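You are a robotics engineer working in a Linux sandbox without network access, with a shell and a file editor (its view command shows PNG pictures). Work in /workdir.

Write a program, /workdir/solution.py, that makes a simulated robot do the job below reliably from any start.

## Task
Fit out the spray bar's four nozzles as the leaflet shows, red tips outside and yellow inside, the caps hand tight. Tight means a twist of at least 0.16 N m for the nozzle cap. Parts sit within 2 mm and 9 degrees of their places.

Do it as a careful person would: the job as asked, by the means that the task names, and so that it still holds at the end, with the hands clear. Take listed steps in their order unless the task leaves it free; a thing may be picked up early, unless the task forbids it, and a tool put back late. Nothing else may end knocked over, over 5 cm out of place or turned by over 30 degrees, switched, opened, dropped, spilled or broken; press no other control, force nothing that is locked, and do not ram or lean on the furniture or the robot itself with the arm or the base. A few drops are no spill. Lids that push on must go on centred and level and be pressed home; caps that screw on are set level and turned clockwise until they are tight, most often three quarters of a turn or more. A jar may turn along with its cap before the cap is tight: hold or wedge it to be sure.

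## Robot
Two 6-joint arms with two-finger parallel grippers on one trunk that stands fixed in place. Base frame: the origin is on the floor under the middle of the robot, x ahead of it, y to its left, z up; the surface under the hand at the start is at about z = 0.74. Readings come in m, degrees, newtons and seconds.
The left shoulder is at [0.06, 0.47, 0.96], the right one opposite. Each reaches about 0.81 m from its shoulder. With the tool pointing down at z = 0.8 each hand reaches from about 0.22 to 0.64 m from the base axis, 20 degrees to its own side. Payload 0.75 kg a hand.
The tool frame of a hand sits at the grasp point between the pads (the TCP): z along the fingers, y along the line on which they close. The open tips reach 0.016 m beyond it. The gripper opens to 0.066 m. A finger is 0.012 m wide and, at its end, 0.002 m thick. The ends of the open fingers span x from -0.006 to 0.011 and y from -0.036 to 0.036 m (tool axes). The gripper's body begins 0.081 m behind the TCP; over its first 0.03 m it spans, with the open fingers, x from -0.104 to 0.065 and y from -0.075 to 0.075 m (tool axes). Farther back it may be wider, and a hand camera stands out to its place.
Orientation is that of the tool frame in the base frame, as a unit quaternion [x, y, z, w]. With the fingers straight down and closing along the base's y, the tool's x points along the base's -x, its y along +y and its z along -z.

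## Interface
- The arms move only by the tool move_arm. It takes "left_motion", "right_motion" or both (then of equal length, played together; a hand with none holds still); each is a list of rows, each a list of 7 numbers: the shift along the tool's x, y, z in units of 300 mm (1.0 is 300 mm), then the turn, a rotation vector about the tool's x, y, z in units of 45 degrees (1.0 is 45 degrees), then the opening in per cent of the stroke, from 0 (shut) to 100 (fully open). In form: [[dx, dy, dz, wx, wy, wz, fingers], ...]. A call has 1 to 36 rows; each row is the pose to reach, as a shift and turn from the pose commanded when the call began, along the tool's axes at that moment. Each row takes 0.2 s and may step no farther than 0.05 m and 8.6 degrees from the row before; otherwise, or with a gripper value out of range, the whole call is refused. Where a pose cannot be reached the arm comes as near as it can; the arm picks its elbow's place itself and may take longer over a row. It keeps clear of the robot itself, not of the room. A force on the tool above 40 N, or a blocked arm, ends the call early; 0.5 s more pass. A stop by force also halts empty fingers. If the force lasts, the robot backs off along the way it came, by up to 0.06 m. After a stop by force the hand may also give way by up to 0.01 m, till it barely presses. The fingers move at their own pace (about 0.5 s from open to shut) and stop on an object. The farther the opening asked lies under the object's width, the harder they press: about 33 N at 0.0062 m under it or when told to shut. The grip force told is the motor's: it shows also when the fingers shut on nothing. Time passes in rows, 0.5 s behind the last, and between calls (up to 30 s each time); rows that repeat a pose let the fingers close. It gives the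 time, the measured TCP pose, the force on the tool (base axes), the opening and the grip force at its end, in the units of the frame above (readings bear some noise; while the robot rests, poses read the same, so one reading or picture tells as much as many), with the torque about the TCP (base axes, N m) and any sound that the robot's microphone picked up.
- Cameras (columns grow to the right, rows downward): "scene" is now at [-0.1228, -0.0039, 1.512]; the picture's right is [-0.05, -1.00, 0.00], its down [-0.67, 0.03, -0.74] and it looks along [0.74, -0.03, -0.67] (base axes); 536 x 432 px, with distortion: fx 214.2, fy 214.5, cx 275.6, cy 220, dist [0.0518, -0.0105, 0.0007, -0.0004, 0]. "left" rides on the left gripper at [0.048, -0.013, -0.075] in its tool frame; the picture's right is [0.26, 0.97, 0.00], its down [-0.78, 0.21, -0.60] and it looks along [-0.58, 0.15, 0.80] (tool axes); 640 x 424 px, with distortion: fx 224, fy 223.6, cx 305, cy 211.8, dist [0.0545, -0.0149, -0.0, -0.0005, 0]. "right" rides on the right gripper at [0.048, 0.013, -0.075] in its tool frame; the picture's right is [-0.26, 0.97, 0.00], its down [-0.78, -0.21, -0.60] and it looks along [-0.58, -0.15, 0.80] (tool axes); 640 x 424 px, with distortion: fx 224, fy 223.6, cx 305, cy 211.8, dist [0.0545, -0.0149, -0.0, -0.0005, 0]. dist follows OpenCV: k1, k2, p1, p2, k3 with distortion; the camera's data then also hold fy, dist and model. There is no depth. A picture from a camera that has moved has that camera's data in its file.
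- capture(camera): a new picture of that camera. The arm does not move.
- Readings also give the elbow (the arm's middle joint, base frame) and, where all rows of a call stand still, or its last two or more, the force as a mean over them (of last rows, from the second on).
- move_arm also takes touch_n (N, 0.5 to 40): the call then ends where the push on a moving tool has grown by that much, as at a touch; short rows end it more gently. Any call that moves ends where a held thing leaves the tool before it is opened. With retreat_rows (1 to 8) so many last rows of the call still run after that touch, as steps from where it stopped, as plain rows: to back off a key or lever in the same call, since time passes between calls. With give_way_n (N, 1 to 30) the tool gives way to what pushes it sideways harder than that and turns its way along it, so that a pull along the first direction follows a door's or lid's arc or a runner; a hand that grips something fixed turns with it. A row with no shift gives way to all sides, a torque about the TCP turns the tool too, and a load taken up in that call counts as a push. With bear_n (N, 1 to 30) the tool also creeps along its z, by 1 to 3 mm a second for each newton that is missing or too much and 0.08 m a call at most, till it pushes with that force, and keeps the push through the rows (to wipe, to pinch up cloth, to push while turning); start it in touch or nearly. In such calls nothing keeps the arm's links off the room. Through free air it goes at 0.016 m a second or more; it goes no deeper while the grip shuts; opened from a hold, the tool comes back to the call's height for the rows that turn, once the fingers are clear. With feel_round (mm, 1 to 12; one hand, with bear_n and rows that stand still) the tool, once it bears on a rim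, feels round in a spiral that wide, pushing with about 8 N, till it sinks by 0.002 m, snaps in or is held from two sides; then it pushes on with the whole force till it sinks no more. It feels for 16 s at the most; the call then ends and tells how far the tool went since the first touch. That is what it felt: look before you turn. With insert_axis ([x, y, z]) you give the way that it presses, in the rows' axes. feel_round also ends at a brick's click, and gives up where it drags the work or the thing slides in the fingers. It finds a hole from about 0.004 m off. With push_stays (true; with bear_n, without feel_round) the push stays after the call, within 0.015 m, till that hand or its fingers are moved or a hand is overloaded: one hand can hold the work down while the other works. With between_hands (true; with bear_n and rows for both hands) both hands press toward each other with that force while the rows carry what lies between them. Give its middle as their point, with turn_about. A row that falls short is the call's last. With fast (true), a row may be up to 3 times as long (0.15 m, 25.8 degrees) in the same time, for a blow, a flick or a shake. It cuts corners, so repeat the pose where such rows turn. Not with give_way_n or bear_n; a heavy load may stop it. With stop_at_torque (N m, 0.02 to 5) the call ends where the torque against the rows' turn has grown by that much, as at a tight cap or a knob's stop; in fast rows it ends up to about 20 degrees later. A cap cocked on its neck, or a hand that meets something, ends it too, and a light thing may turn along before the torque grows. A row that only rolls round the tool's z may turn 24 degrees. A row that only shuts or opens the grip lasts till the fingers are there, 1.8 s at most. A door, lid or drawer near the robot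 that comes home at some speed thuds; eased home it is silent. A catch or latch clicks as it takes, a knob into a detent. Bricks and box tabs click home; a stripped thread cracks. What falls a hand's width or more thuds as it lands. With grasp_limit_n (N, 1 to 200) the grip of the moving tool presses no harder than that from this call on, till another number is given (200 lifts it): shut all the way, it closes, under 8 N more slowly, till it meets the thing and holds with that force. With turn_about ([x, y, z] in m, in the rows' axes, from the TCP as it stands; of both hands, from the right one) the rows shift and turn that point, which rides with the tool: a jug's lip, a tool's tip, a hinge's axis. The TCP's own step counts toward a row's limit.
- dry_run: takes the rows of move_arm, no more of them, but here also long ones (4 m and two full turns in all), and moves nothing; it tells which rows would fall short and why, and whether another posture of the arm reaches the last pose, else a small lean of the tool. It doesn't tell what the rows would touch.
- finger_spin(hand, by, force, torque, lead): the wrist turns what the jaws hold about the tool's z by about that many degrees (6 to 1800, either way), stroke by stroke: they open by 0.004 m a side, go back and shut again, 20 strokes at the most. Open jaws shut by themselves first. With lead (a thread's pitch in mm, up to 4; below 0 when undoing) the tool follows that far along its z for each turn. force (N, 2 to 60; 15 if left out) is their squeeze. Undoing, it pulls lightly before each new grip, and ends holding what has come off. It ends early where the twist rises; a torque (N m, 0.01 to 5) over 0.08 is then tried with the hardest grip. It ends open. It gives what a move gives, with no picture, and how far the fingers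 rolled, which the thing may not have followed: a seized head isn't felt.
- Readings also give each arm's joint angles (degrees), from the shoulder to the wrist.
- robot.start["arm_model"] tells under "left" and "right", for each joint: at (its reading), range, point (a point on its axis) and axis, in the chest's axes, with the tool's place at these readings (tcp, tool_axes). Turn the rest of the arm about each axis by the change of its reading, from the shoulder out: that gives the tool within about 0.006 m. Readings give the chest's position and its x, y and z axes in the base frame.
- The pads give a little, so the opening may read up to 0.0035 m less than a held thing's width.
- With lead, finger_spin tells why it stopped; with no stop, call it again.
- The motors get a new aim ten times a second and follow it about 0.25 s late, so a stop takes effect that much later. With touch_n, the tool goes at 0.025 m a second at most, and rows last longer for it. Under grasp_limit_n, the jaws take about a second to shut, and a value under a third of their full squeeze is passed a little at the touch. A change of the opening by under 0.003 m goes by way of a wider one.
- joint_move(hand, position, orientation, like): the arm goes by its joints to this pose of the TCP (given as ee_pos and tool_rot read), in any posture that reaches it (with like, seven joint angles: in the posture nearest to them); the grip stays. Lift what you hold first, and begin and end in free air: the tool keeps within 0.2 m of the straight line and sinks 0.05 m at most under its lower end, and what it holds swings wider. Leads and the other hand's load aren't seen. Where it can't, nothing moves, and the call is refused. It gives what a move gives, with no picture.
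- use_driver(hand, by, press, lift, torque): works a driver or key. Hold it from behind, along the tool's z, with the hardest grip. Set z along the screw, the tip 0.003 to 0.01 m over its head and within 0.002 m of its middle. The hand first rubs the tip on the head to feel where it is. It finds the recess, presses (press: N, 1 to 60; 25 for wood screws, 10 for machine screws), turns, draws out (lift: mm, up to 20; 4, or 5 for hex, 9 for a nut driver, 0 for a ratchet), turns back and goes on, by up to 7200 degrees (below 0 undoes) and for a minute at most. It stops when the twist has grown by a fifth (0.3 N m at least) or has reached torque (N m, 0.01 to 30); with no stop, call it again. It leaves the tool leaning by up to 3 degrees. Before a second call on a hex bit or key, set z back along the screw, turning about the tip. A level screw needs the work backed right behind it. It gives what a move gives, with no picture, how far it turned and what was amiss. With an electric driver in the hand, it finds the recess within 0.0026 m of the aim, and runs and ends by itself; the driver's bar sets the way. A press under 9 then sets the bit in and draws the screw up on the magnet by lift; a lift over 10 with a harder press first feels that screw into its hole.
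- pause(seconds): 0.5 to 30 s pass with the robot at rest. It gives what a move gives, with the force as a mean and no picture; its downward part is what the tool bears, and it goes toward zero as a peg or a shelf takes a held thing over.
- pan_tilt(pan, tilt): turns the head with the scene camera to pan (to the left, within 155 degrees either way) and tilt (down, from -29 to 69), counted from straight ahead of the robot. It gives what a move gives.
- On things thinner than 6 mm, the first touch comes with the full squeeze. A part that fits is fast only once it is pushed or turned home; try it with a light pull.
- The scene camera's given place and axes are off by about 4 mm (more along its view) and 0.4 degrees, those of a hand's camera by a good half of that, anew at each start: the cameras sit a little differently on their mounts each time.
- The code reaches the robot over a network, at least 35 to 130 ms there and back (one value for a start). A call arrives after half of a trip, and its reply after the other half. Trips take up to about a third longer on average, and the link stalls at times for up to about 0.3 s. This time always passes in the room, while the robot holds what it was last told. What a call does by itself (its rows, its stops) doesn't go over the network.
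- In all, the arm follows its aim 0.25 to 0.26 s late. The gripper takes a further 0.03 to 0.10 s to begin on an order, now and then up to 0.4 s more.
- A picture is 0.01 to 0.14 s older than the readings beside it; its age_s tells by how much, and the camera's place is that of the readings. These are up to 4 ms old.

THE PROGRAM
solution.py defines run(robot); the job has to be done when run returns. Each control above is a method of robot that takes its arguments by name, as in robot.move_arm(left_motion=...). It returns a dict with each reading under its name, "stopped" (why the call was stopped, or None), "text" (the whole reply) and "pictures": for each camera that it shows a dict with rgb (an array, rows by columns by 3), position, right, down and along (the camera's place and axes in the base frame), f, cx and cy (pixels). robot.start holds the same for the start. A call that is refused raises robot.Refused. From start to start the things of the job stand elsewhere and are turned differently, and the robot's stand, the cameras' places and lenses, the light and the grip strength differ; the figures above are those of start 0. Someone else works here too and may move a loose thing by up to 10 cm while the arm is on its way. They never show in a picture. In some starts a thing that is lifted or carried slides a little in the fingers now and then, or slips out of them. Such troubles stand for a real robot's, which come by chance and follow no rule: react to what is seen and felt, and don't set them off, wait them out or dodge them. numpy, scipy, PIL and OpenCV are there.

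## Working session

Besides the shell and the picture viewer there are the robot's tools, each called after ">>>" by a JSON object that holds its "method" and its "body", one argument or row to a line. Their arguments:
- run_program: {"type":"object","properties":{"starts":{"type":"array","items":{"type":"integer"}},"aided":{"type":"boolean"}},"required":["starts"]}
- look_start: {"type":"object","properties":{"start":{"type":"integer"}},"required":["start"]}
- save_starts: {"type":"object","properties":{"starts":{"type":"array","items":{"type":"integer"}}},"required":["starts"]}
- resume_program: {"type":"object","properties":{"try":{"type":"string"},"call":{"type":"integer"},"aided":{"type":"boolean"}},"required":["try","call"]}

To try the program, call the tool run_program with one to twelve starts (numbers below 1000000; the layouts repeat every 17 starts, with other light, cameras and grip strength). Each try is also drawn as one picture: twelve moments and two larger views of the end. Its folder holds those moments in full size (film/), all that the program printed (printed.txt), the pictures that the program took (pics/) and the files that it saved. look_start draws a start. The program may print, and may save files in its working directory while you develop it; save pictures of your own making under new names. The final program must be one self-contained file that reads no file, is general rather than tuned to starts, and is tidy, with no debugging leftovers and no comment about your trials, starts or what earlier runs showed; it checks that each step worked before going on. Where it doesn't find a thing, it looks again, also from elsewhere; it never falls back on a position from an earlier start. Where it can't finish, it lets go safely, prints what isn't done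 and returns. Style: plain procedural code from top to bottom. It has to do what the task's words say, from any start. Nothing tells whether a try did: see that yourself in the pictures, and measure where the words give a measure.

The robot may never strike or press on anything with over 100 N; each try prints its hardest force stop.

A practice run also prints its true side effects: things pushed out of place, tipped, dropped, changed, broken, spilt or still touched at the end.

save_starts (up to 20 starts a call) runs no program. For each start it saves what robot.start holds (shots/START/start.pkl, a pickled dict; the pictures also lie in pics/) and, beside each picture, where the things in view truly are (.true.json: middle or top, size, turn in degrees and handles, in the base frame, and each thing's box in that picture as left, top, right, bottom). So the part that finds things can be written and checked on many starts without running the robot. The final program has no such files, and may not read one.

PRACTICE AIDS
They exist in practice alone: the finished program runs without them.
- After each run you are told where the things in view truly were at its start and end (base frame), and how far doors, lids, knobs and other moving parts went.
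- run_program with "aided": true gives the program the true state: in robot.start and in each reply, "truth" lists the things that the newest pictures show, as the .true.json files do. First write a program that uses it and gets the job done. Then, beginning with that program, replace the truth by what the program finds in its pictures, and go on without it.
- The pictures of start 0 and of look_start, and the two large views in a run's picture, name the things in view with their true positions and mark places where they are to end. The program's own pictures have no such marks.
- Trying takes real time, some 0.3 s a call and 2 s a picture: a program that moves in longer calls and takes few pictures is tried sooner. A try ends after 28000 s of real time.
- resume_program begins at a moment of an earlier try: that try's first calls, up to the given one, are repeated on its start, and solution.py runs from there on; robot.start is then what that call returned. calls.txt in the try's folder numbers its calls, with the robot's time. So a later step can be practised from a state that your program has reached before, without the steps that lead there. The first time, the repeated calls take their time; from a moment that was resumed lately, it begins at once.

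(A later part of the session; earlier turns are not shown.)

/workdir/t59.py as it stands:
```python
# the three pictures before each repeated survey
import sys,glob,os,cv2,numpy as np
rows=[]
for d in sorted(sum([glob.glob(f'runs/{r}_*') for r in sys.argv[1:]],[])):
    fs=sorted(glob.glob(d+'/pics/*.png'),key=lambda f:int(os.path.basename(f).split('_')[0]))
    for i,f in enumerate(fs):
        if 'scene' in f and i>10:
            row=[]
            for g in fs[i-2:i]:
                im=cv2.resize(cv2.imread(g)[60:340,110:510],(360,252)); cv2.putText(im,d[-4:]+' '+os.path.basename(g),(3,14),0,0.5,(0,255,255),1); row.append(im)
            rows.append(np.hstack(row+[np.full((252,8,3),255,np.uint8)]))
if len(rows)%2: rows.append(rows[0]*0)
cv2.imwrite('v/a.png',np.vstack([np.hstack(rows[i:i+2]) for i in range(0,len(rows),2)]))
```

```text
truly, at the end (base frame, m): red spray tip middle [0.53, 0.195, 0.811], turned 106.0 degrees; yellow spray tip middle [0.531, 0.105, 0.811], turned 58.0 degrees; yellow spray tip middle [0.53, 0.015, 0.811], turned 152.0 degrees; red spray tip middle [0.529, -0.075, 0.811], turned -34.0 degrees; nozzle cap middle [0.53, -0.075, 0.803], turned 41.0 degrees; nozzle cap middle [0.53, 0.105, 0.803], turned -81.0 degrees; nozzle cap middle [0.53, 0.195, 0.803], turned 162.0 degrees; nozzle cap middle [0.53, 0.015, 0.803], turned -123.0 degrees; service kit box left front ear middle [0.376, -0.53, 0.741], turned to -0.0 degrees (shut 90.0, open 0.0); spark plug packet middle [0.43, -0.425, 0.75], turned -6.0 degrees; service kit box left side middle [0.463, -0.53, 0.741], turned to 0.0 degrees (shut 90.0, open 0.0); service kit box wall top middle [0.351, -0.65, 0.741], turned to -0.0 degrees (shut 90.0, open 0.0); service kit box inner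 wall middle [0.325, -0.65, 0.741], turned to -0.0 degrees (shut 90.0, open 0.0); service kit box front wall middle [0.378, -0.65, 0.741], turned to -0.0 degrees (shut 90.0, open 0.0); fuel filter packet middle [0.55, -0.425, 0.75], turned -85.0 degrees; service kit box middle [0.463, -0.65, 0.741], turned -90.0 degrees
truly, parts that move: service kit box left front ear turns from 90 (shut) to 0 (open) degrees: -0 at the start, -0 to -0 on the way, -0 at the end; service kit box left side turns from 90 (shut) to 0 (open) degrees: 0 at the start, 0 to 0 on the way, 0 at the end; service kit box left back ear turns from 90 (shut) to 0 (open) degrees: 0 at the start, 0 to 0 on the way, 0 at the end; service kit box inner wall turns from 90 (shut) to 0 (open) degrees: -0 at the start, -0 to -0 on the way, -0 at the end; service kit box wall top turns from 90 (shut) to 0 (open) degrees: -0 at the start, -0 to -0 on the way, -0 at the end; service kit box front wall turns from 90 (shut) to 0 (open) degrees: -0 at the start, -0 to -0 on the way, -0 at the end
Trouble at nozzle 3: a strainer is not where it was.
All four nozzles are fitted out, and their caps are tight.

start 5104: the program ran to its end; ended at 1798 s after 846 calls; force stops 0; side effects: none; picture: runs/059_start5104/film.png
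truly, at the start (base frame, m): nozzle strainer middle [0.306, -0.089, 0.766], turned -142.0 degrees; swirl core middle [0.345, 0.064, 0.758], turned 93.0 degrees; red spray tip middle [0.431, -0.32, 0.748], turned -47.0 degrees; swirl core middle [0.442, 0.349, 0.758], turned -67.0 degrees; yellow spray tip middle [0.421, -0.031, 0.761], turned -51.0 degrees; nozzle strainer middle [0.481, -0.067, 0.766], turned -111.0 degrees; swirl core middle [0.346, 0.406, 0.744], turned -118.0 degrees; yellow spray tip middle [0.323, 0.109, 0.761], turned -95.0 degrees; nozzle strainer middle [0.272, 0.227, 0.746], turned 84.0 degrees; swirl core middle [0.322, 0.322, 0.758], turned -109.0 degrees; red spray tip middle [0.483, -0.291, 0.748], turned 23.0 degrees; nozzle cap middle [0.35, -0.279, 0.756], turned 157.0 degrees; nozzle cap middle [0.417, 0.118, 0.763], turned -95.0 degrees; nozzle cap middle [0.343, 0.004, 0.763], turned -3.0 degrees; nozzle cap middle [0.392, -0.175, 0.763], turned -56.0 degrees; blue spray tip middle [0.44, -0.184, 0.761], turned -90.0 degrees
truly, at the end (base frame, m): yellow spray tip middle [0.53, 0.016, 0.811], turned -39.0 degrees; nozzle cap middle [0.53, -0.074, 0.803], turned -179.0 degrees; nozzle cap middle [0.53, 0.196, 0.803], turned -40.0 degrees; nozzle cap middle [0.53, 0.106, 0.803], turned -36.0 degrees; nozzle cap middle [0.53, 0.016, 0.803], turned 52.0 degrees; service kit box left front ear middle [0.376, -0.53, 0.741], turned to -0.0 degrees (shut 90.0, open 0.0); spark plug packet middle [0.43, -0.425, 0.75], turned -6.0 degrees; service kit box left side middle [0.463, -0.53, 0.741], turned to 0.0 degrees (shut 90.0, open 0.0); service kit box inner wall middle [0.325, -0.65, 0.741], turned to -0.0 degrees (shut 90.0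, open 0.0); service kit box wall top middle [0.351, -0.65, 0.741], turned to -0.0 degrees (shut 90.0, open 0.0); service kit box front wall middle [0.378, -0.65, 0.741], turned to -0.0 degrees (shut 90.0, open 0.0); service kit box middle [0.463, -0.65, 0.741], turned -90.0 degrees; fuel filter packet middle [0.55, -0.425, 0.75], turned -85.0 degrees; service kit box left back ear middle [0.548, -0.53, 0.741], turned to 0.0 degrees (shut 90.0, open 0.0); service kit box back wall middle [0.549, -0.65, 0.741], turned to -0.0 degrees (shut 90.0, open 0.0); service kit box right front ear middle [0.376, -0.77, 0.741], turned to -0.0 degrees (shut 90.0, open 0.0)
truly, parts that move: service kit box left front ear turns from 90 (shut) to 0 (open) degrees: -0 at the start, -0 to -0 on the way, -0 at the end; service kit box left side turns from 90 (shut) to 0 (open) degrees: 0 at the start, 0 to 0 on the way, 0 at the end; service kit box inner wall turns from 90 (shut) to 0 (open) degrees: -0 at the start, -0 to -0 on the way, -0 at the end; service kit box left back ear turns from 90 (shut) to 0 (open) degrees: 0 at the start, 0 to 0 on the way, 0 at the end; service kit box front wall turns from 90 (shut) to 0 (open) degrees: -0 at the start, -0 to -0 on the way, -0 at the end; service kit box left lid wing turns from 90 (shut) to 0 (open) degrees: 0 at the start, 0 to 0 on the way, 0 at the end; service kit box wall top turns from 90 (shut) to 0 (open) degrees: -0 at the start, -0 to -0 on the way, -0 at the end; service kit box back wall turns from 90 (shut) to 0 (open) degrees: -0 at the start, -0 to -0 on the way, -0 at the end
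All four nozzles are fitted out, and their caps are tight.

start 5100: the program ran to its end; ended at 1873 s after 856 calls; force stops 0; side effects: none; picture: runs/059_start5100/film.png
truly, at the start (base frame, m): nozzle strainer middle [0.416, 0.444, 0.752], turned -18.0 degrees; swirl core middle [0.458, 0.193, 0.758], turned 150.0 degrees; red spray tip middle [0.397, -0.113, 0.761], turned -97.0 degrees; nozzle strainer middle [0.42, 0.11, 0.766], turned 74.0 degrees; swirl core middle [0.49, 0.435, 0.747], turned -2.0 degrees; yellow spray tip middle [0.297, -0.193, 0.748], turned 110.0 degrees; nozzle strainer middle [0.329, 0.267, 0.766], turned -161.0 degrees; swirl core middle [0.494, 0.381, 0.758], turned 179.0 degrees; yellow spray tip middle [0.325, -0.128, 0.761], turned -101.0 degrees; nozzle strainer middle [0.285, 0.319, 0.752], turned 78.0 degrees; swirl core middle [0.289, 0.234, 0.744], turned 106.0 degrees; red spray tip middle [0.49, 0.13, 0.761], turned 161.0 degrees; nozzle cap middle [0.494, -0.171, 0.763], turned 151.0 degrees; nozzle cap middle [0.374, 0.235, 0.763], turned 128.0 degrees; nozzle cap middle [0.494, -0.106, 0.763], turned 25.0 degrees; nozzle cap middle [0.356, -0.239, 0.749], turned 157.0 degrees
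truly, at the end (base frame, m): red spray tip middle [0.529, -0.024, 0.811], turned 25.0 degrees; yellow spray tip middle [0.53, 0.065, 0.811], turned -120.0 degrees; yellow spray tip middle [0.53, 0.155, 0.811], turned -59.0 degrees; red spray tip middle [0.53, 0.245, 0.811], turned 86.0 degrees; nozzle cap middle [0.53, 0.065, 0.803], turned -129.0 degrees; nozzle cap middle [0.531, 0.245, 0.803], turned -53.0 degrees; nozzle cap middle [0.53, 0.155, 0.803], turned 4.0 degrees; nozzle cap middle [0.53, -0.025, 0.803], turned -42.0 degrees; service kit box left front ear middle [0.376, -0.48, 0.741], turned to -0.0 degrees (shut 90.0, open 0.0); service kit box wall top middle [0.351, -0.6, 0.741], turned to -0.0 degrees (shut 90.0, open 0.0); service kit box inner wall middle [0.325, -0.6, 0.741], turned to -0.0 degrees (shut 90.0, open 0.0); spark plug packet middle [0.43, -0.375, 0.75], turned -6.0 degrees; service kit box left side middle [0.463, -0.48, 0.741], turned to 0.0 degrees (shut 90.0, open 0.0); service kit box front wall middle [0.378, -0.6, 0.741], turned to -0.0 degrees (shut 90.0, open 0.0); service kit box middle [0.463, -0.6, 0.741], turned -90.0 degrees; service kit box left back ear middle [0.548, -0.48, 0.741], turned to 0.0 degrees (shut 90.0, open 0.0)
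truly, parts that move: service kit box left front ear turns from 90 (shut) to 0 (open) degrees: -0 at the start, -0 to -0 on the way, -0 at the end; service kit box inner wall turns from 90 (shut) to 0 (open) degrees: -0 at the start, -0 to -0 on the way, -0 at the end; service kit box wall top turns from 90 (shut) to 0 (open) degrees: -0 at the start, -0 to -0 on the way, -0 at the end; service kit box front wall turns from 90 (shut) to 0 (open) degrees: -0 at the start, -0 to -0 on the way, -0 at the end; service kit box left side turns from 90 (shut) to 0 (open) degrees: 0 at the start, 0 to 0 on the way, 0 at the end; service kit box left back ear turns from 90 (shut) to 0 (open) degrees: 0 at the start, 0 to 0 on the way, 0 at the end; service kit box back wall turns from 90 (shut) to 0 (open) degrees: -0 at the start, -0 to -0 on the way, -0 at the end; service kit box left lid wing turns from 90 (shut) to 0 (open) degrees: 0 at the start, 0 to 0 on the way, 0 at the end
Trouble at nozzle 4: a red tip is not where it was.
All four nozzles are fitted out, and their caps are tight.
```

```bash
cd /workdir && python3 t59.py 059 && cp v/a.png v/b.png; python3 t58.py 059; python3 t60.py 059; python3 t61.py 059 | head -12; rm -rf __pycache__ old/__pycache__
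```

```text
5100 0123012301230123
5102 0123012301230123
5103 0123012301230123
5104 0123012301230123
5105 0123012301230123
5107 0123012301230123
5108 0123012301230123
5109 0123012301230123
5110 0123012301230123
5111 0123012301230123
5113 0123012301230123
5116 0123012301230123
5100 111111111111  | n3 0.5mm 0.3deg | n3 2.7mm 0.1deg | n3 1.8mm 0.3deg | n3 1.4mm 0.2deg
5102 111111111111  | n3 2.4mm 0.3deg | n3 2.7mm 0.2deg | n3 0.5mm 0.4deg | n3 1.1mm 0.2deg
5103 111111111111  | n3 2.6mm 0.5deg | n3 1.6mm 0.4deg | n3 1.7mm 0.2deg | n3 2.5mm 0.2deg
5104 111111211111  | n3 1.1mm 0.2deg | n3 1.9mm 0.5deg | n3 1.5mm 0.4deg | n3 0.7mm 0.2deg
5105 111111111111  | n3 0.5mm 0.1deg | n3 1.7mm 0.3deg | n3 2.1mm 0.2deg | n3 0.5mm 0.3deg
5107 111111111111  | n5 2.8mm 0.4deg | n3 4.2mm 0.4deg | n3 5.3mm 0.6deg | n3 1.1mm 0.3deg
5108 111111121111  | n3 1.4mm 0.2deg | n3 1.3mm 0.3deg | n3 1.7mm 0.5deg | n3 2.3mm 0.1deg
5109 111111111111  | n3 0.8mm 0.2deg | n3 1.8mm 0.5deg | n3 1.3mm 0.2deg | n3 1.2mm 0.5deg
5110 111112111111  | n3 1.0mm 0.5deg | n3 1.0mm 0.1deg | n3 1.6mm 0.3deg | n3 2.1mm 0.3deg
5111 111111111111  | n3 0.9mm 0.2deg | n3 2.1mm 0.3deg | n4 2.2mm 0.5deg | n3 1.0mm 0.3deg
5113 111111111111  | n3 0.9mm 0.1deg | n3 1.2mm 0.1deg | n3 1.7mm 0.4deg | n3 1.3mm 0.5deg
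5116 111112111111  | n3 1.3mm 0.3deg | n4 3.1mm 0.3deg | n3 1.7mm 0.3deg | n3 0.5mm 0.3deg
2345
059_start5116 771_left.json 40.0 60.8 33.6 7.6 56.3 162.8 580.0 3.0 846.0
059_start5116 785_left.json 39.9 60.7 34.3 7.9 55.9 162.5 579.0 3.0 843.0
059_start5116 265_left.json 40.0 60.4 34.4 8.1 55.8 162.3 578.0 1.0 847.0
059_start5116 141_left.json 40.2 60.3 34.7 7.8 55.5 162.7 577.0 1.0 846.0
059_start5116 277_left.json 39.7 60.2 34.8 8.1 55.5 162.2 580.0 4.0 846.0
059_start5116 742_left.json 39.9 60.0 35.2 7.8 55.4 162.5 579.0 4.0 846.0
059_start5116 435_left.json 39.7 60.1 35.4 8.2 55.1 162.3 579.0 4.0 844.0
059_start5113 614_left.json 47.6 62.7 35.6 -33.5 64.4 70.1 581.0 55.0 826.0
059_start5113 555_left.json 47.6 62.5 36.1 -33.7 64.2 70.5 581.0 55.0 825.0
059_start5116 617_left.json 40.0 59.5 36.1 7.9 54.8 162.4 578.0 3.0 847.0
059_start5116 775_left.json 48.4 62.8 36.2 -28.3 51.2 47.0 582.0 -1.0 827.0
```

View /workdir/v/a.png

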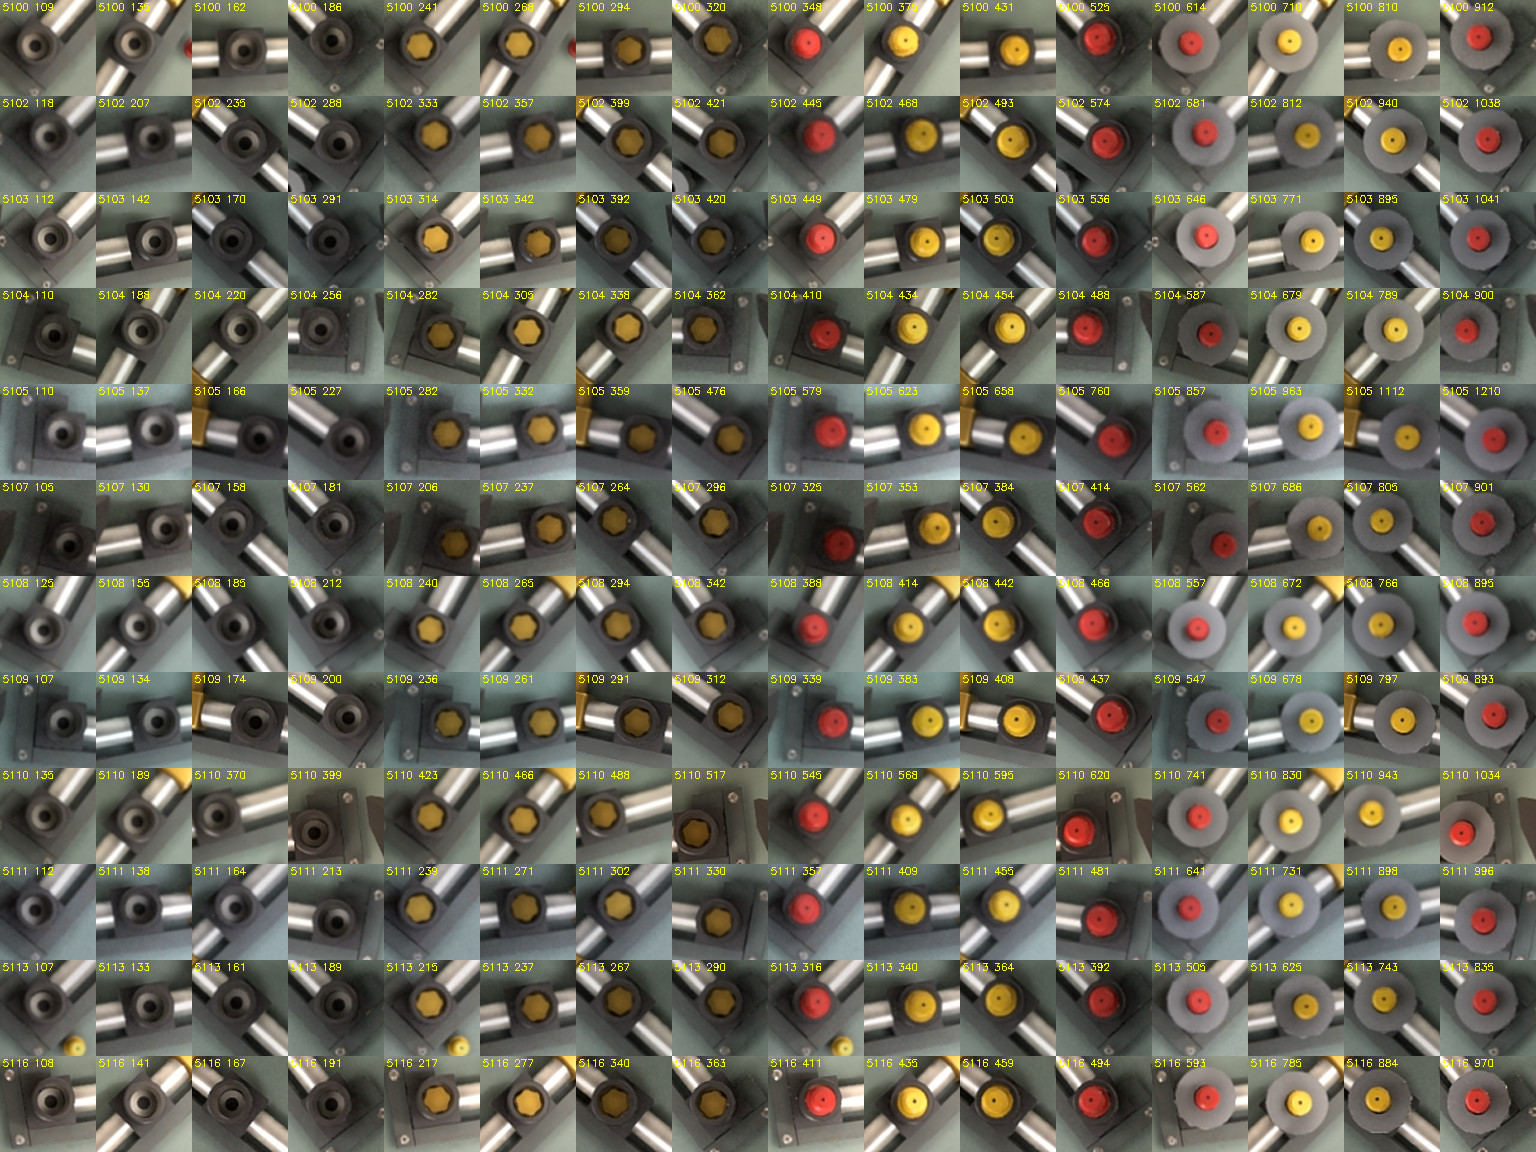

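View /workdir/v/b.png

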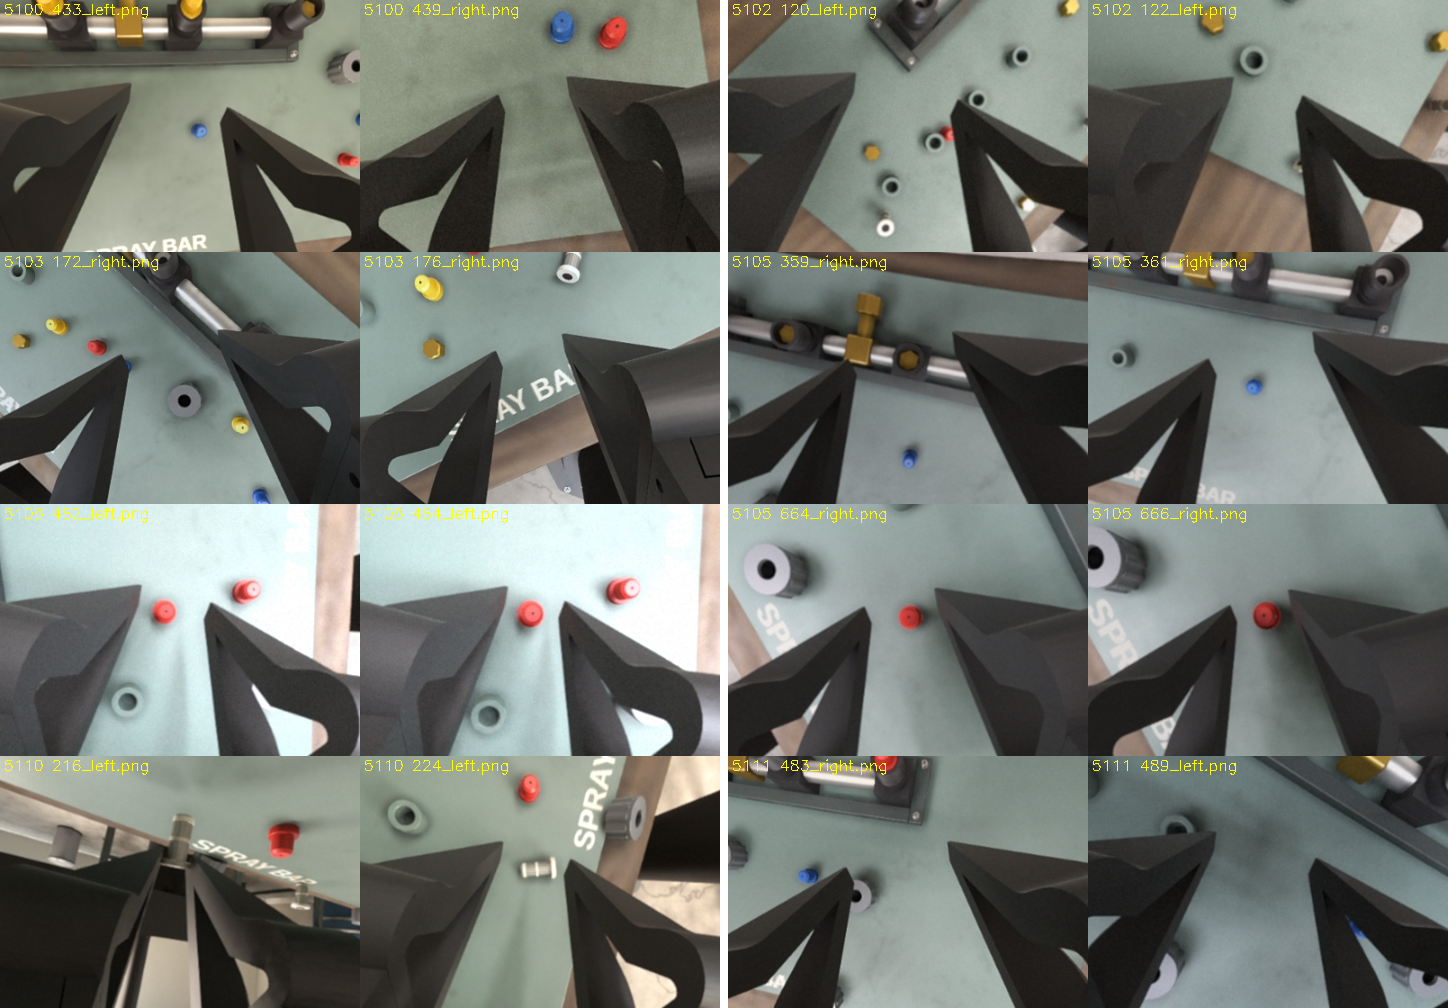

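>>> {"method": "run_program", "body": {
  "starts": [5101,5106,5112,5114,5115]
}}

```text
start 5101: the program ran to its end; ended at 1889 s after 842 calls; force stops 0; side effects: none; picture: runs/060_start5101/film.png
truly, at the start (base frame, m): nozzle strainer middle [0.434, -0.001, 0.766], turned 14.0 degrees; swirl core middle [0.366, -0.222, 0.758], turned -47.0 degrees; red spray tip middle [0.34, -0.02, 0.761], turned -149.0 degrees; nozzle strainer middle [0.31, 0.162, 0.766], turned 49.0 degrees; swirl core middle [0.414, 0.238, 0.758], turned -151.0 degrees; yellow spray tip middle [0.324, -0.344, 0.761], turned -37.0 degrees; nozzle strainer middle [0.365, 0.049, 0.766], turned -90.0 degrees; swirl core middle [0.445, -0.152, 0.758], turned 135.0 degrees; yellow spray tip middle [0.483, 0.076, 0.761], turned 2.0 degrees; nozzle strainer middle [0.479, 0.015, 0.766], turned -99.0 degrees; swirl core middle [0.314, 0.021, 0.758], turned 7.0 degrees; red spray tip middle [0.398, -0.276, 0.761], turned -86.0 degrees; nozzle cap middle [0.386, -0.059, 0.763], turned 132.0 degrees; nozzle cap middle [0.377, -0.131, 0.763], turned 100.0 degrees; nozzle cap middle [0.507, -0.382, 0.749], turned 143.0 degrees; nozzle cap middle [0.294, -0.14, 0.757], turned 40.0 degrees
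truly, at the end (base frame, m): red spray tip middle [0.53, 0.095, 0.811], turned -31.0 degrees; yellow spray tip middle [0.53, -0.085, 0.811], turned 149.0 degrees; yellow spray tip middle [0.53, 0.005, 0.811], turned -29.0 degrees; red spray tip middle [0.53, -0.175, 0.811], turned 29.0 degrees; nozzle cap middle [0.53, 0.095, 0.803], turned 158.0 degrees; nozzle cap middle [0.53, 0.005, 0.803], turned 162.0 degrees; nozzle cap middle [0.53, -0.175, 0.803], turned 35.0 degrees; nozzle cap middle [0.53, -0.085, 0.803], turned -7.0 degrees; spark plug packet middle [0.43, -0.525, 0.75], turned -6.0 degrees; service kit box left front ear middle [0.376, -0.63, 0.741], turned to -0.0 degrees (shut 90.0, open 0.0); service kit box left side middle [0.463, -0.63, 0.741], turned to 0.0 degrees (shut 90.0, open 0.0); blue spray tip middle [0.44, -0.284, 0.761], turned -90.0 degrees; fuel filter packet middle [0.55, -0.525, 0.75], turned -85.0 degrees; service kit box left back ear middle [0.548, -0.63, 0.741], turned to 0.0 degrees (shut 90.0, open 0.0); service kit box wall top middle [0.351, -0.75, 0.741], turned to -0.0 degrees (shut 90.0, open 0.0); service kit box inner wall middle [0.325, -0.75, 0.741], turned to -0.0 degrees (shut 90.0, open 0.0)
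truly, parts that move: service kit box left front ear turns from 90 (shut) to 0 (open) degrees: -0 at the start, -0 to -0 on the way, -0 at the end; service kit box left side turns from 90 (shut) to 0 (open) degrees: 0 at the start, 0 to 0 on the way, 0 at the end; service kit box left back ear turns from 90 (shut) to 0 (open) degrees: 0 at the start, 0 to 0 on the way, 0 at the end; service kit box wall top turns from 90 (shut) to 0 (open) degrees: -0 at the start, -0 to -0 on the way, -0 at the end; service kit box inner wall turns from 90 (shut) to 0 (open) degrees: -0 at the start, -0 to -0 on the way, -0 at the end; service kit box left lid wing turns from 90 (shut) to 0 (open) degrees: 0 at the start, 0 to 0 on the way, 0 at the end
Trouble at nozzle 4: a core is not where it was.
All four nozzles are fitted out, and their caps are tight.

start 5106: the program ran to its end; ended at 2202 s after 991 calls; force stops 0; side effects: none; picture: runs/060_start5106/film.png
truly, at the start (base frame, m): nozzle strainer middle [0.357, 0.259, 0.766], turned 73.0 degrees; swirl core middle [0.297, -0.244, 0.747], turned 167.0 degrees; red spray tip middle [0.451, -0.428, 0.748], turned 94.0 degrees; nozzle strainer middle [0.46, 0.25, 0.766], turned 118.0 degrees; swirl core middle [0.408, 0.061, 0.758], turned 100.0 degrees; yellow spray tip middle [0.487, -0.23, 0.761], turned 85.0 degrees; nozzle strainer middle [0.327, -0.116, 0.766], turned -88.0 degrees; swirl core middle [0.307, 0.186, 0.758], turned 178.0 degrees; yellow spray tip middle [0.408, -0.206, 0.761], turned -112.0 degrees; nozzle strainer middle [0.404, 0.22, 0.766], turned 111.0 degrees; swirl core middle [0.345, 0.048, 0.758], turned -97.0 degrees; red spray tip middle [0.29, -0.16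, 0.748], turned 18.0 degrees; nozzle cap middle [0.288, -0.012, 0.755], turned -86.0 degrees; nozzle cap middle [0.379, -0.141, 0.763], turned -109.0 degrees; nozzle cap middle [0.35, -0.265, 0.763], turned -38.0 degrees; nozzle cap middle [0.42, -0.022, 0.763], turned 42.0 degrees
truly, at the end (base frame, m): red spray tip middle [0.451, -0.428, 0.748], turned 94.0 degrees; nozzle cap middle [0.288, -0.012, 0.755], turned -86.0 degrees; nozzle cap middle [0.379, -0.141, 0.763], turned -109.0 degrees; nozzle cap middle [0.343, -0.326, 0.763], turned -38.0 degrees; nozzle cap middle [0.42, -0.022, 0.763], turned 42.0 degrees; spark plug packet middle [0.43, -0.525, 0.75], turned -6.0 degrees; service kit box left front ear middle [0.376, -0.63, 0.741], turned to -0.0 degrees (shut 90.0, open 0.0); service kit box left side middle [0.464, -0.63, 0.741], turned to 0.0 degrees (shut 90.0, open 0.0); blue spray tip middle [0.44, -0.284, 0.761], turned -90.0 degrees; fuel filter packet middle [0.55, -0.525, 0.75], turned -85.0 degrees; service kit box left back ear middle [0.548, -0.63, 0.741], turned to 0.0 degrees (shut 90.0, open 0.0); service kit box inner wall middle [0.325, -0.75, 0.741], turned to -0.0 degrees (shut 90.0, open 0.0); service kit box wall top middle [0.351, -0.75, 0.741], turned to -0.0 degrees (shut 90.0, open 0.0); service kit box front wall middle [0.378, -0.75, 0.741], turned to -0.0 degrees (shut 90.0, open 0.0); service kit box middle [0.464, -0.75, 0.741], turned -90.0 degrees; service kit box left lid wing middle [0.632, -0.641, 0.741], turned to 0.0 degrees (shut 90.0, open 0.0)
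truly, parts that move: service kit box left front ear turns from 90 (shut) to 0 (open) degrees: -0 at the start, -0 to -0 on the way, -0 at the end; service kit box left side turns from 90 (shut) to 0 (open) degrees: 0 at the start, 0 to 0 on the way, 0 at the end; service kit box left back ear turns from 90 (shut) to 0 (open) degrees: 0 at the start, 0 to 0 on the way, 0 at the end; service kit box left lid wing turns from 90 (shut) to 0 (open) degrees: 0 at the start, 0 to 0 on the way, 0 at the end; service kit box front wall turns from 90 (shut) to 0 (open) degrees: -0 at the start, -0 to -0 on the way, -0 at the end; service kit box inner wall turns from 90 (shut) to 0 (open) degrees: -0 at the start, -0 to -0 on the way, -0 at the end; service kit box wall top turns from 90 (shut) to 0 (open) degrees: -0 at the start, -0 to -0 on the way, -0 at the end; service kit box back wall turns from 90 (shut) to 0 (open) degrees: -0 at the start, -0 to -0 on the way, -0 at the end
Trouble at nozzle 4: no loose red tip was found.
Trouble at nozzle 4: no loose red tip was found.
Trouble at nozzle 4: no loose red tip was found.
Trouble at nozzle 4: no loose red tip was found.
Trouble at nozzle 4: no loose red tip was found.
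Trouble at nozzle 4: no loose red tip was found.
Trouble at nozzle 4: no loose red tip was found.
Trouble at nozzle 4: no loose red tip was found.
Not done: the red tip of nozzle 4 from the left.
Not done: the cap of nozzle 1 from the left.
Not done: the cap of nozzle 2 from the left.
Not done: the cap of nozzle 3 from the left.
Not done: the cap of nozzle 4 from the left.

start 5112: the program ran to its end; ended at 2063 s after 943 calls; force stops 0; side effects: none; picture: runs/060_start5112/film.png
truly, at the start (base frame, m): nozzle strainer middle [0.433, 0.165, 0.766], turned 62.0 degrees; swirl core middle [0.261, -0.166, 0.758], turned 124.0 degrees; red spray tip middle [0.264, -0.364, 0.748], turned -162.0 degrees; nozzle strainer middle [0.425, -0.002, 0.766], turned -32.0 degrees; swirl core middle [0.379, 0.35, 0.744], turned 1.0 degrees; yellow spray tip middle [0.487, -0.253, 0.761], turned 118.0 degrees; nozzle strainer middle [0.354, 0.311, 0.766], turned -93.0 degrees; swirl core middle [0.292, 0.044, 0.758], turned -136.0 degrees; yellow spray tip middle [0.338, -0.226, 0.761], turned -174.0 degrees; nozzle strainer middle [0.48, 0.257, 0.766], turned 116.0 degrees; swirl core middle [0.369, 0.15, 0.758], turned -96.0 degrees; red spray tip middle [0.428, 0.052, 0.761], turned 171.0 degrees; nozzle cap middle [0.292, -0.036, 0.763], turned 89.0 degrees; nozzle cap middle [0.271, -0.243, 0.763], turned 103.0 degrees; nozzle cap middle [0.328, -0.359, 0.749], turned 149.0 degrees; nozzle cap middle [0.322, -0.093, 0.763], turned 75.0 degrees
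truly, at the end (base frame, m): red spray tip middle [0.481, 0.146, 0.811], turned 151.0 degrees; nozzle cap middle [0.48, 0.145, 0.803], turned 109.0 degrees; nozzle cap middle [0.48, -0.035, 0.803], turned -102.0 degrees; nozzle cap middle [0.48, -0.125, 0.803], turned 151.0 degrees; nozzle cap middle [0.48, 0.055, 0.803], turned 72.0 degrees; spark plug packet middle [0.38, -0.475, 0.75], turned -6.0 degrees; service kit box left front ear middle [0.326, -0.58, 0.741], turned to -0.0 degrees (shut 90.0, open 0.0); service kit box left side middle [0.414, -0.58, 0.741], turned to 0.0 degrees (shut 90.0, open 0.0); fuel filter packet middle [0.5, -0.475, 0.75], turned -85.0 degrees; service kit box left back ear middle [0.498, -0.58, 0.741], turned to 0.0 degrees (shut 90.0, open 0.0); service kit box front wall middle [0.328, -0.7, 0.741], turned to -0.0 degrees (shut 90.0, open 0.0); service kit box wall top middle [0.301, -0.7, 0.741], turned to -0.0 degrees (shut 90.0, open 0.0); service kit box inner wall middle [0.275, -0.7, 0.741], turned to -0.0 degrees (shut 90.0, open 0.0); service kit box middle [0.414, -0.7, 0.741], turned -90.0 degrees; blue spray tip middle [0.39, -0.234, 0.761], turned -90.0 degrees; service kit box left lid wing middle [0.582, -0.591, 0.741], turned to 0.0 degrees (shut 90.0, open 0.0)
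truly, parts that move: service kit box left front ear turns from 90 (shut) to 0 (open) degrees: -0 at the start, -0 to -0 on the way, -0 at the end; service kit box left side turns from 90 (shut) to 0 (open) degrees: 0 at the start, 0 to 0 on the way, 0 at the end; service kit box left back ear turns from 90 (shut) to 0 (open) degrees: 0 at the start, 0 to 0 on the way, 0 at the end; service kit box front wall turns from 90 (shut) to 0 (open) degrees: -0 at the start, -0 to -0 on the way, -0 at the end; service kit box wall top turns from 90 (shut) to 0 (open) degrees: -0 at the start, -0 to -0 on the way, -0 at the end; service kit box inner wall turns from 90 (shut) to 0 (open) degrees: -0 at the start, -0 to -0 on the way, -0 at the end; service kit box left lid wing turns from 90 (shut) to 0 (open) degrees: 0 at the start, 0 to 0 on the way, 0 at the end; service kit box back wall turns from 90 (shut) to 0 (open) degrees: -0 at the start, -0 to -0 on the way, -0 at the end
Trouble at nozzle 1: a cap is not where it was.
Trouble at nozzle 4: the robot reports: stopped in row 14 (right hand): the held thing left the tool; the commanded pose is now the measured one.
All four nozzles are fitted out, and their caps are tight.

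start 5114: the program ran to its end; ended at 2083 s after 901 calls; force stops 0; side effects: none; picture: runs/060_start5114/film.png
truly, at the start (base frame, m): nozzle strainer middle [0.531, 0.14, 0.766], turned 42.0 degrees; swirl core middle [0.343, 0.076, 0.758], turned 167.0 degrees; red spray tip middle [0.398, -0.335, 0.761], turned -37.0 degrees; nozzle strainer middle [0.307, -0.133, 0.766], turned 159.0 degrees; swirl core middle [0.482, -0.058, 0.758], turned -110.0 degrees; yellow spray tip middle [0.339, -0.094, 0.761], turned 43.0 degrees; nozzle strainer middle [0.495, 0.149, 0.766], turned -131.0 degrees; swirl core middle [0.291, 0.021, 0.744], turned 146.0 degrees; yellow spray tip middle [0.316, -0.26, 0.761], turned -21.0 degrees; nozzle strainer middle [0.398, 0.256, 0.766], turned 10.0 degrees; swirl core middle [0.283, 0.123, 0.744], turned 81.0 degrees; red spray tip middle [0.4, -0.247, 0.761], turned 144.0 degrees; nozzle cap middle [0.413, -0.014, 0.763], turned -60.0 degrees; nozzle cap middle [0.326, -0.303, 0.763], turned 1.0 degrees; nozzle cap middle [0.512, -0.248, 0.763], turned -75.0 degrees; nozzle cap middle [0.451, -0.212, 0.763], turned -59.0 degrees
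truly, at the end (base frame, m): red spray tip middle [0.531, -0.175, 0.811], turned 88.0 degrees; yellow spray tip middle [0.531, 0.005, 0.811], turned -18.0 degrees; yellow spray tip middle [0.531, -0.085, 0.811], turned 64.0 degrees; red spray tip middle [0.531, 0.095, 0.811], turned -91.0 degrees; nozzle cap middle [0.531, 0.095, 0.803], turned -44.0 degrees; nozzle cap middle [0.531, -0.175, 0.803], turned -112.0 degrees; nozzle cap middle [0.531, -0.085, 0.803], turned -5.0 degrees; nozzle cap middle [0.531, 0.005, 0.803], turned -14.0 degrees; spark plug packet middle [0.43, -0.525, 0.75], turned -6.0 degrees; service kit box left front ear middle [0.376, -0.63, 0.741], turned to -0.0 degrees (shut 90.0, open 0.0); service kit box left side middle [0.463, -0.63, 0.741], turned to 0.0 degrees (shut 90.0, open 0.0); blue spray tip middle [0.44, -0.284, 0.761], turned -90.0 degrees; fuel filter packet middle [0.55, -0.525, 0.75], turned -85.0 degrees; service kit box left back ear middle [0.548, -0.63, 0.741], turned to 0.0 degrees (shut 90.0, open 0.0); service kit box inner wall middle [0.325, -0.75, 0.741], turned to -0.0 degrees (shut 90.0, open 0.0); service kit box wall top middle [0.351, -0.75, 0.741], turned to -0.0 degrees (shut 90.0, open 0.0)
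truly, parts that move: service kit box left front ear turns from 90 (shut) to 0 (open) degrees: -0 at the start, -0 to -0 on the way, -0 at the end; service kit box left side turns from 90 (shut) to 0 (open) degrees: 0 at the start, 0 to 0 on the way, 0 at the end; service kit box left back ear turns from 90 (shut) to 0 (open) degrees: 0 at the start, 0 to 0 on the way, 0 at the end; service kit box inner wall turns from 90 (shut) to 0 (open) degrees: -0 at the start, -0 to -0 on the way, -0 at the end; service kit box wall top turns from 90 (shut) to 0 (open) degrees: -0 at the start, -0 to -0 on the way, -0 at the end; service kit box front wall turns from 90 (shut) to 0 (open) degrees: -0 at the start, -0 to -0 on the way, -0 at the end; service kit box left lid wing turns from 90 (shut) to 0 (open) degrees: 0 at the start, 0 to 0 on the way, 0 at the end
Trouble at nozzle 4: a strainer is not where it was.
All four nozzles are fitted out, and their caps are tight.

start 5115: the program ran to its end; ended at 1972 s after 897 calls; force stops 0; side effects: none; picture: runs/060_start5115/film.png
truly, at the start (base frame, m): nozzle strainer middle [0.409, 0.276, 0.766], turned 98.0 degrees; swirl core middle [0.482, -0.086, 0.758], turned 171.0 degrees; red spray tip middle [0.423, 0.144, 0.761], turned -37.0 degrees; nozzle strainer middle [0.481, 0.298, 0.752], turned 120.0 degrees; swirl core middle [0.3, 0.034, 0.747], turned -87.0 degrees; yellow spray tip middle [0.286, -0.167, 0.748], turned 60.0 degrees; nozzle strainer middle [0.332, 0.254, 0.766], turned 92.0 degrees; swirl core middle [0.402, -0.135, 0.758], turned 51.0 degrees; yellow spray tip middle [0.325, 0.083, 0.761], turned 83.0 degrees; nozzle strainer middle [0.45, 0.238, 0.766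], turned 39.0 degrees; swirl core middle [0.378, 0.067, 0.758], turned -45.0 degrees; red spray tip middle [0.309, -0.113, 0.761], turned 9.0 degrees; nozzle cap middle [0.466, -0.039, 0.763], turned 177.0 degrees; nozzle cap middle [0.359, -0.221, 0.763], turned -23.0 degrees; nozzle cap middle [0.293, -0.24, 0.756], turned -110.0 degrees; nozzle cap middle [0.483, -0.41, 0.749], turned 89.0 degrees
truly, at the end (base frame, m): yellow spray tip middle [0.53, 0.006, 0.811], turned 149.0 degrees; nozzle cap middle [0.53, 0.096, 0.803], turned 132.0 degrees; nozzle cap middle [0.53, 0.006, 0.803], turned 49.0 degrees; nozzle cap middle [0.53, -0.084, 0.803], turned -122.0 degrees; nozzle cap middle [0.53, -0.174, 0.803], turned 7.0 degrees; spark plug packet middle [0.43, -0.525, 0.75], turned -6.0 degrees; service kit box left front ear middle [0.376, -0.63, 0.741], turned to -0.0 degrees (shut 90.0, open 0.0); service kit box left side middle [0.463, -0.63, 0.741], turned to 0.0 degrees (shut 90.0, open 0.0); blue spray tip middle [0.44, -0.284, 0.761], turned -90.0 degrees; fuel filter packet middle [0.55, -0.525, 0.75], turned -85.0 degrees; service kit box left back ear middle [0.548, -0.63, 0.741], turned to 0.0 degrees (shut 90.0, open 0.0); service kit box inner wall middle [0.325, -0.75, 0.741], turned to -0.0 degrees (shut 90.0, open 0.0); service kit box wall top middle [0.351, -0.75, 0.741], turned to -0.0 degrees (shut 90.0, open 0.0); service kit box front wall middle [0.378, -0.75, 0.741], turned to -0.0 degrees (shut 90.0, open 0.0); service kit box middle [0.463, -0.75, 0.741], turned -90.0 degrees; service kit box left lid wing middle [0.631, -0.641, 0.741], turned to 0.0 degrees (shut 90.0, open 0.0)
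truly, parts that move: service kit box left front ear turns from 90 (shut) to 0 (open) degrees: -0 at the start, -0 to -0 on the way, -0 at the end; service kit box left side turns from 90 (shut) to 0 (open) degrees: 0 at the start, 0 to 0 on the way, 0 at the end; service kit box left back ear turns from 90 (shut) to 0 (open) degrees: 0 at the start, 0 to 0 on the way, 0 at the end; service kit box inner wall turns from 90 (shut) to 0 (open) degrees: -0 at the start, -0 to -0 on the way, -0 at the end; service kit box wall top turns from 90 (shut) to 0 (open) degrees: -0 at the start, -0 to -0 on the way, -0 at the end; service kit box front wall turns from 90 (shut) to 0 (open) degrees: -0 at the start, -0 to -0 on the way, -0 at the end; service kit box left lid wing turns from 90 (shut) to 0 (open) degrees: 0 at the start, 0 to 0 on the way, 0 at the end; service kit box back wall turns from 90 (shut) to 0 (open) degrees: -0 at the start, -0 to -0 on the way, -0 at the end
All four nozzles are fitted out, and their caps are tight.
```

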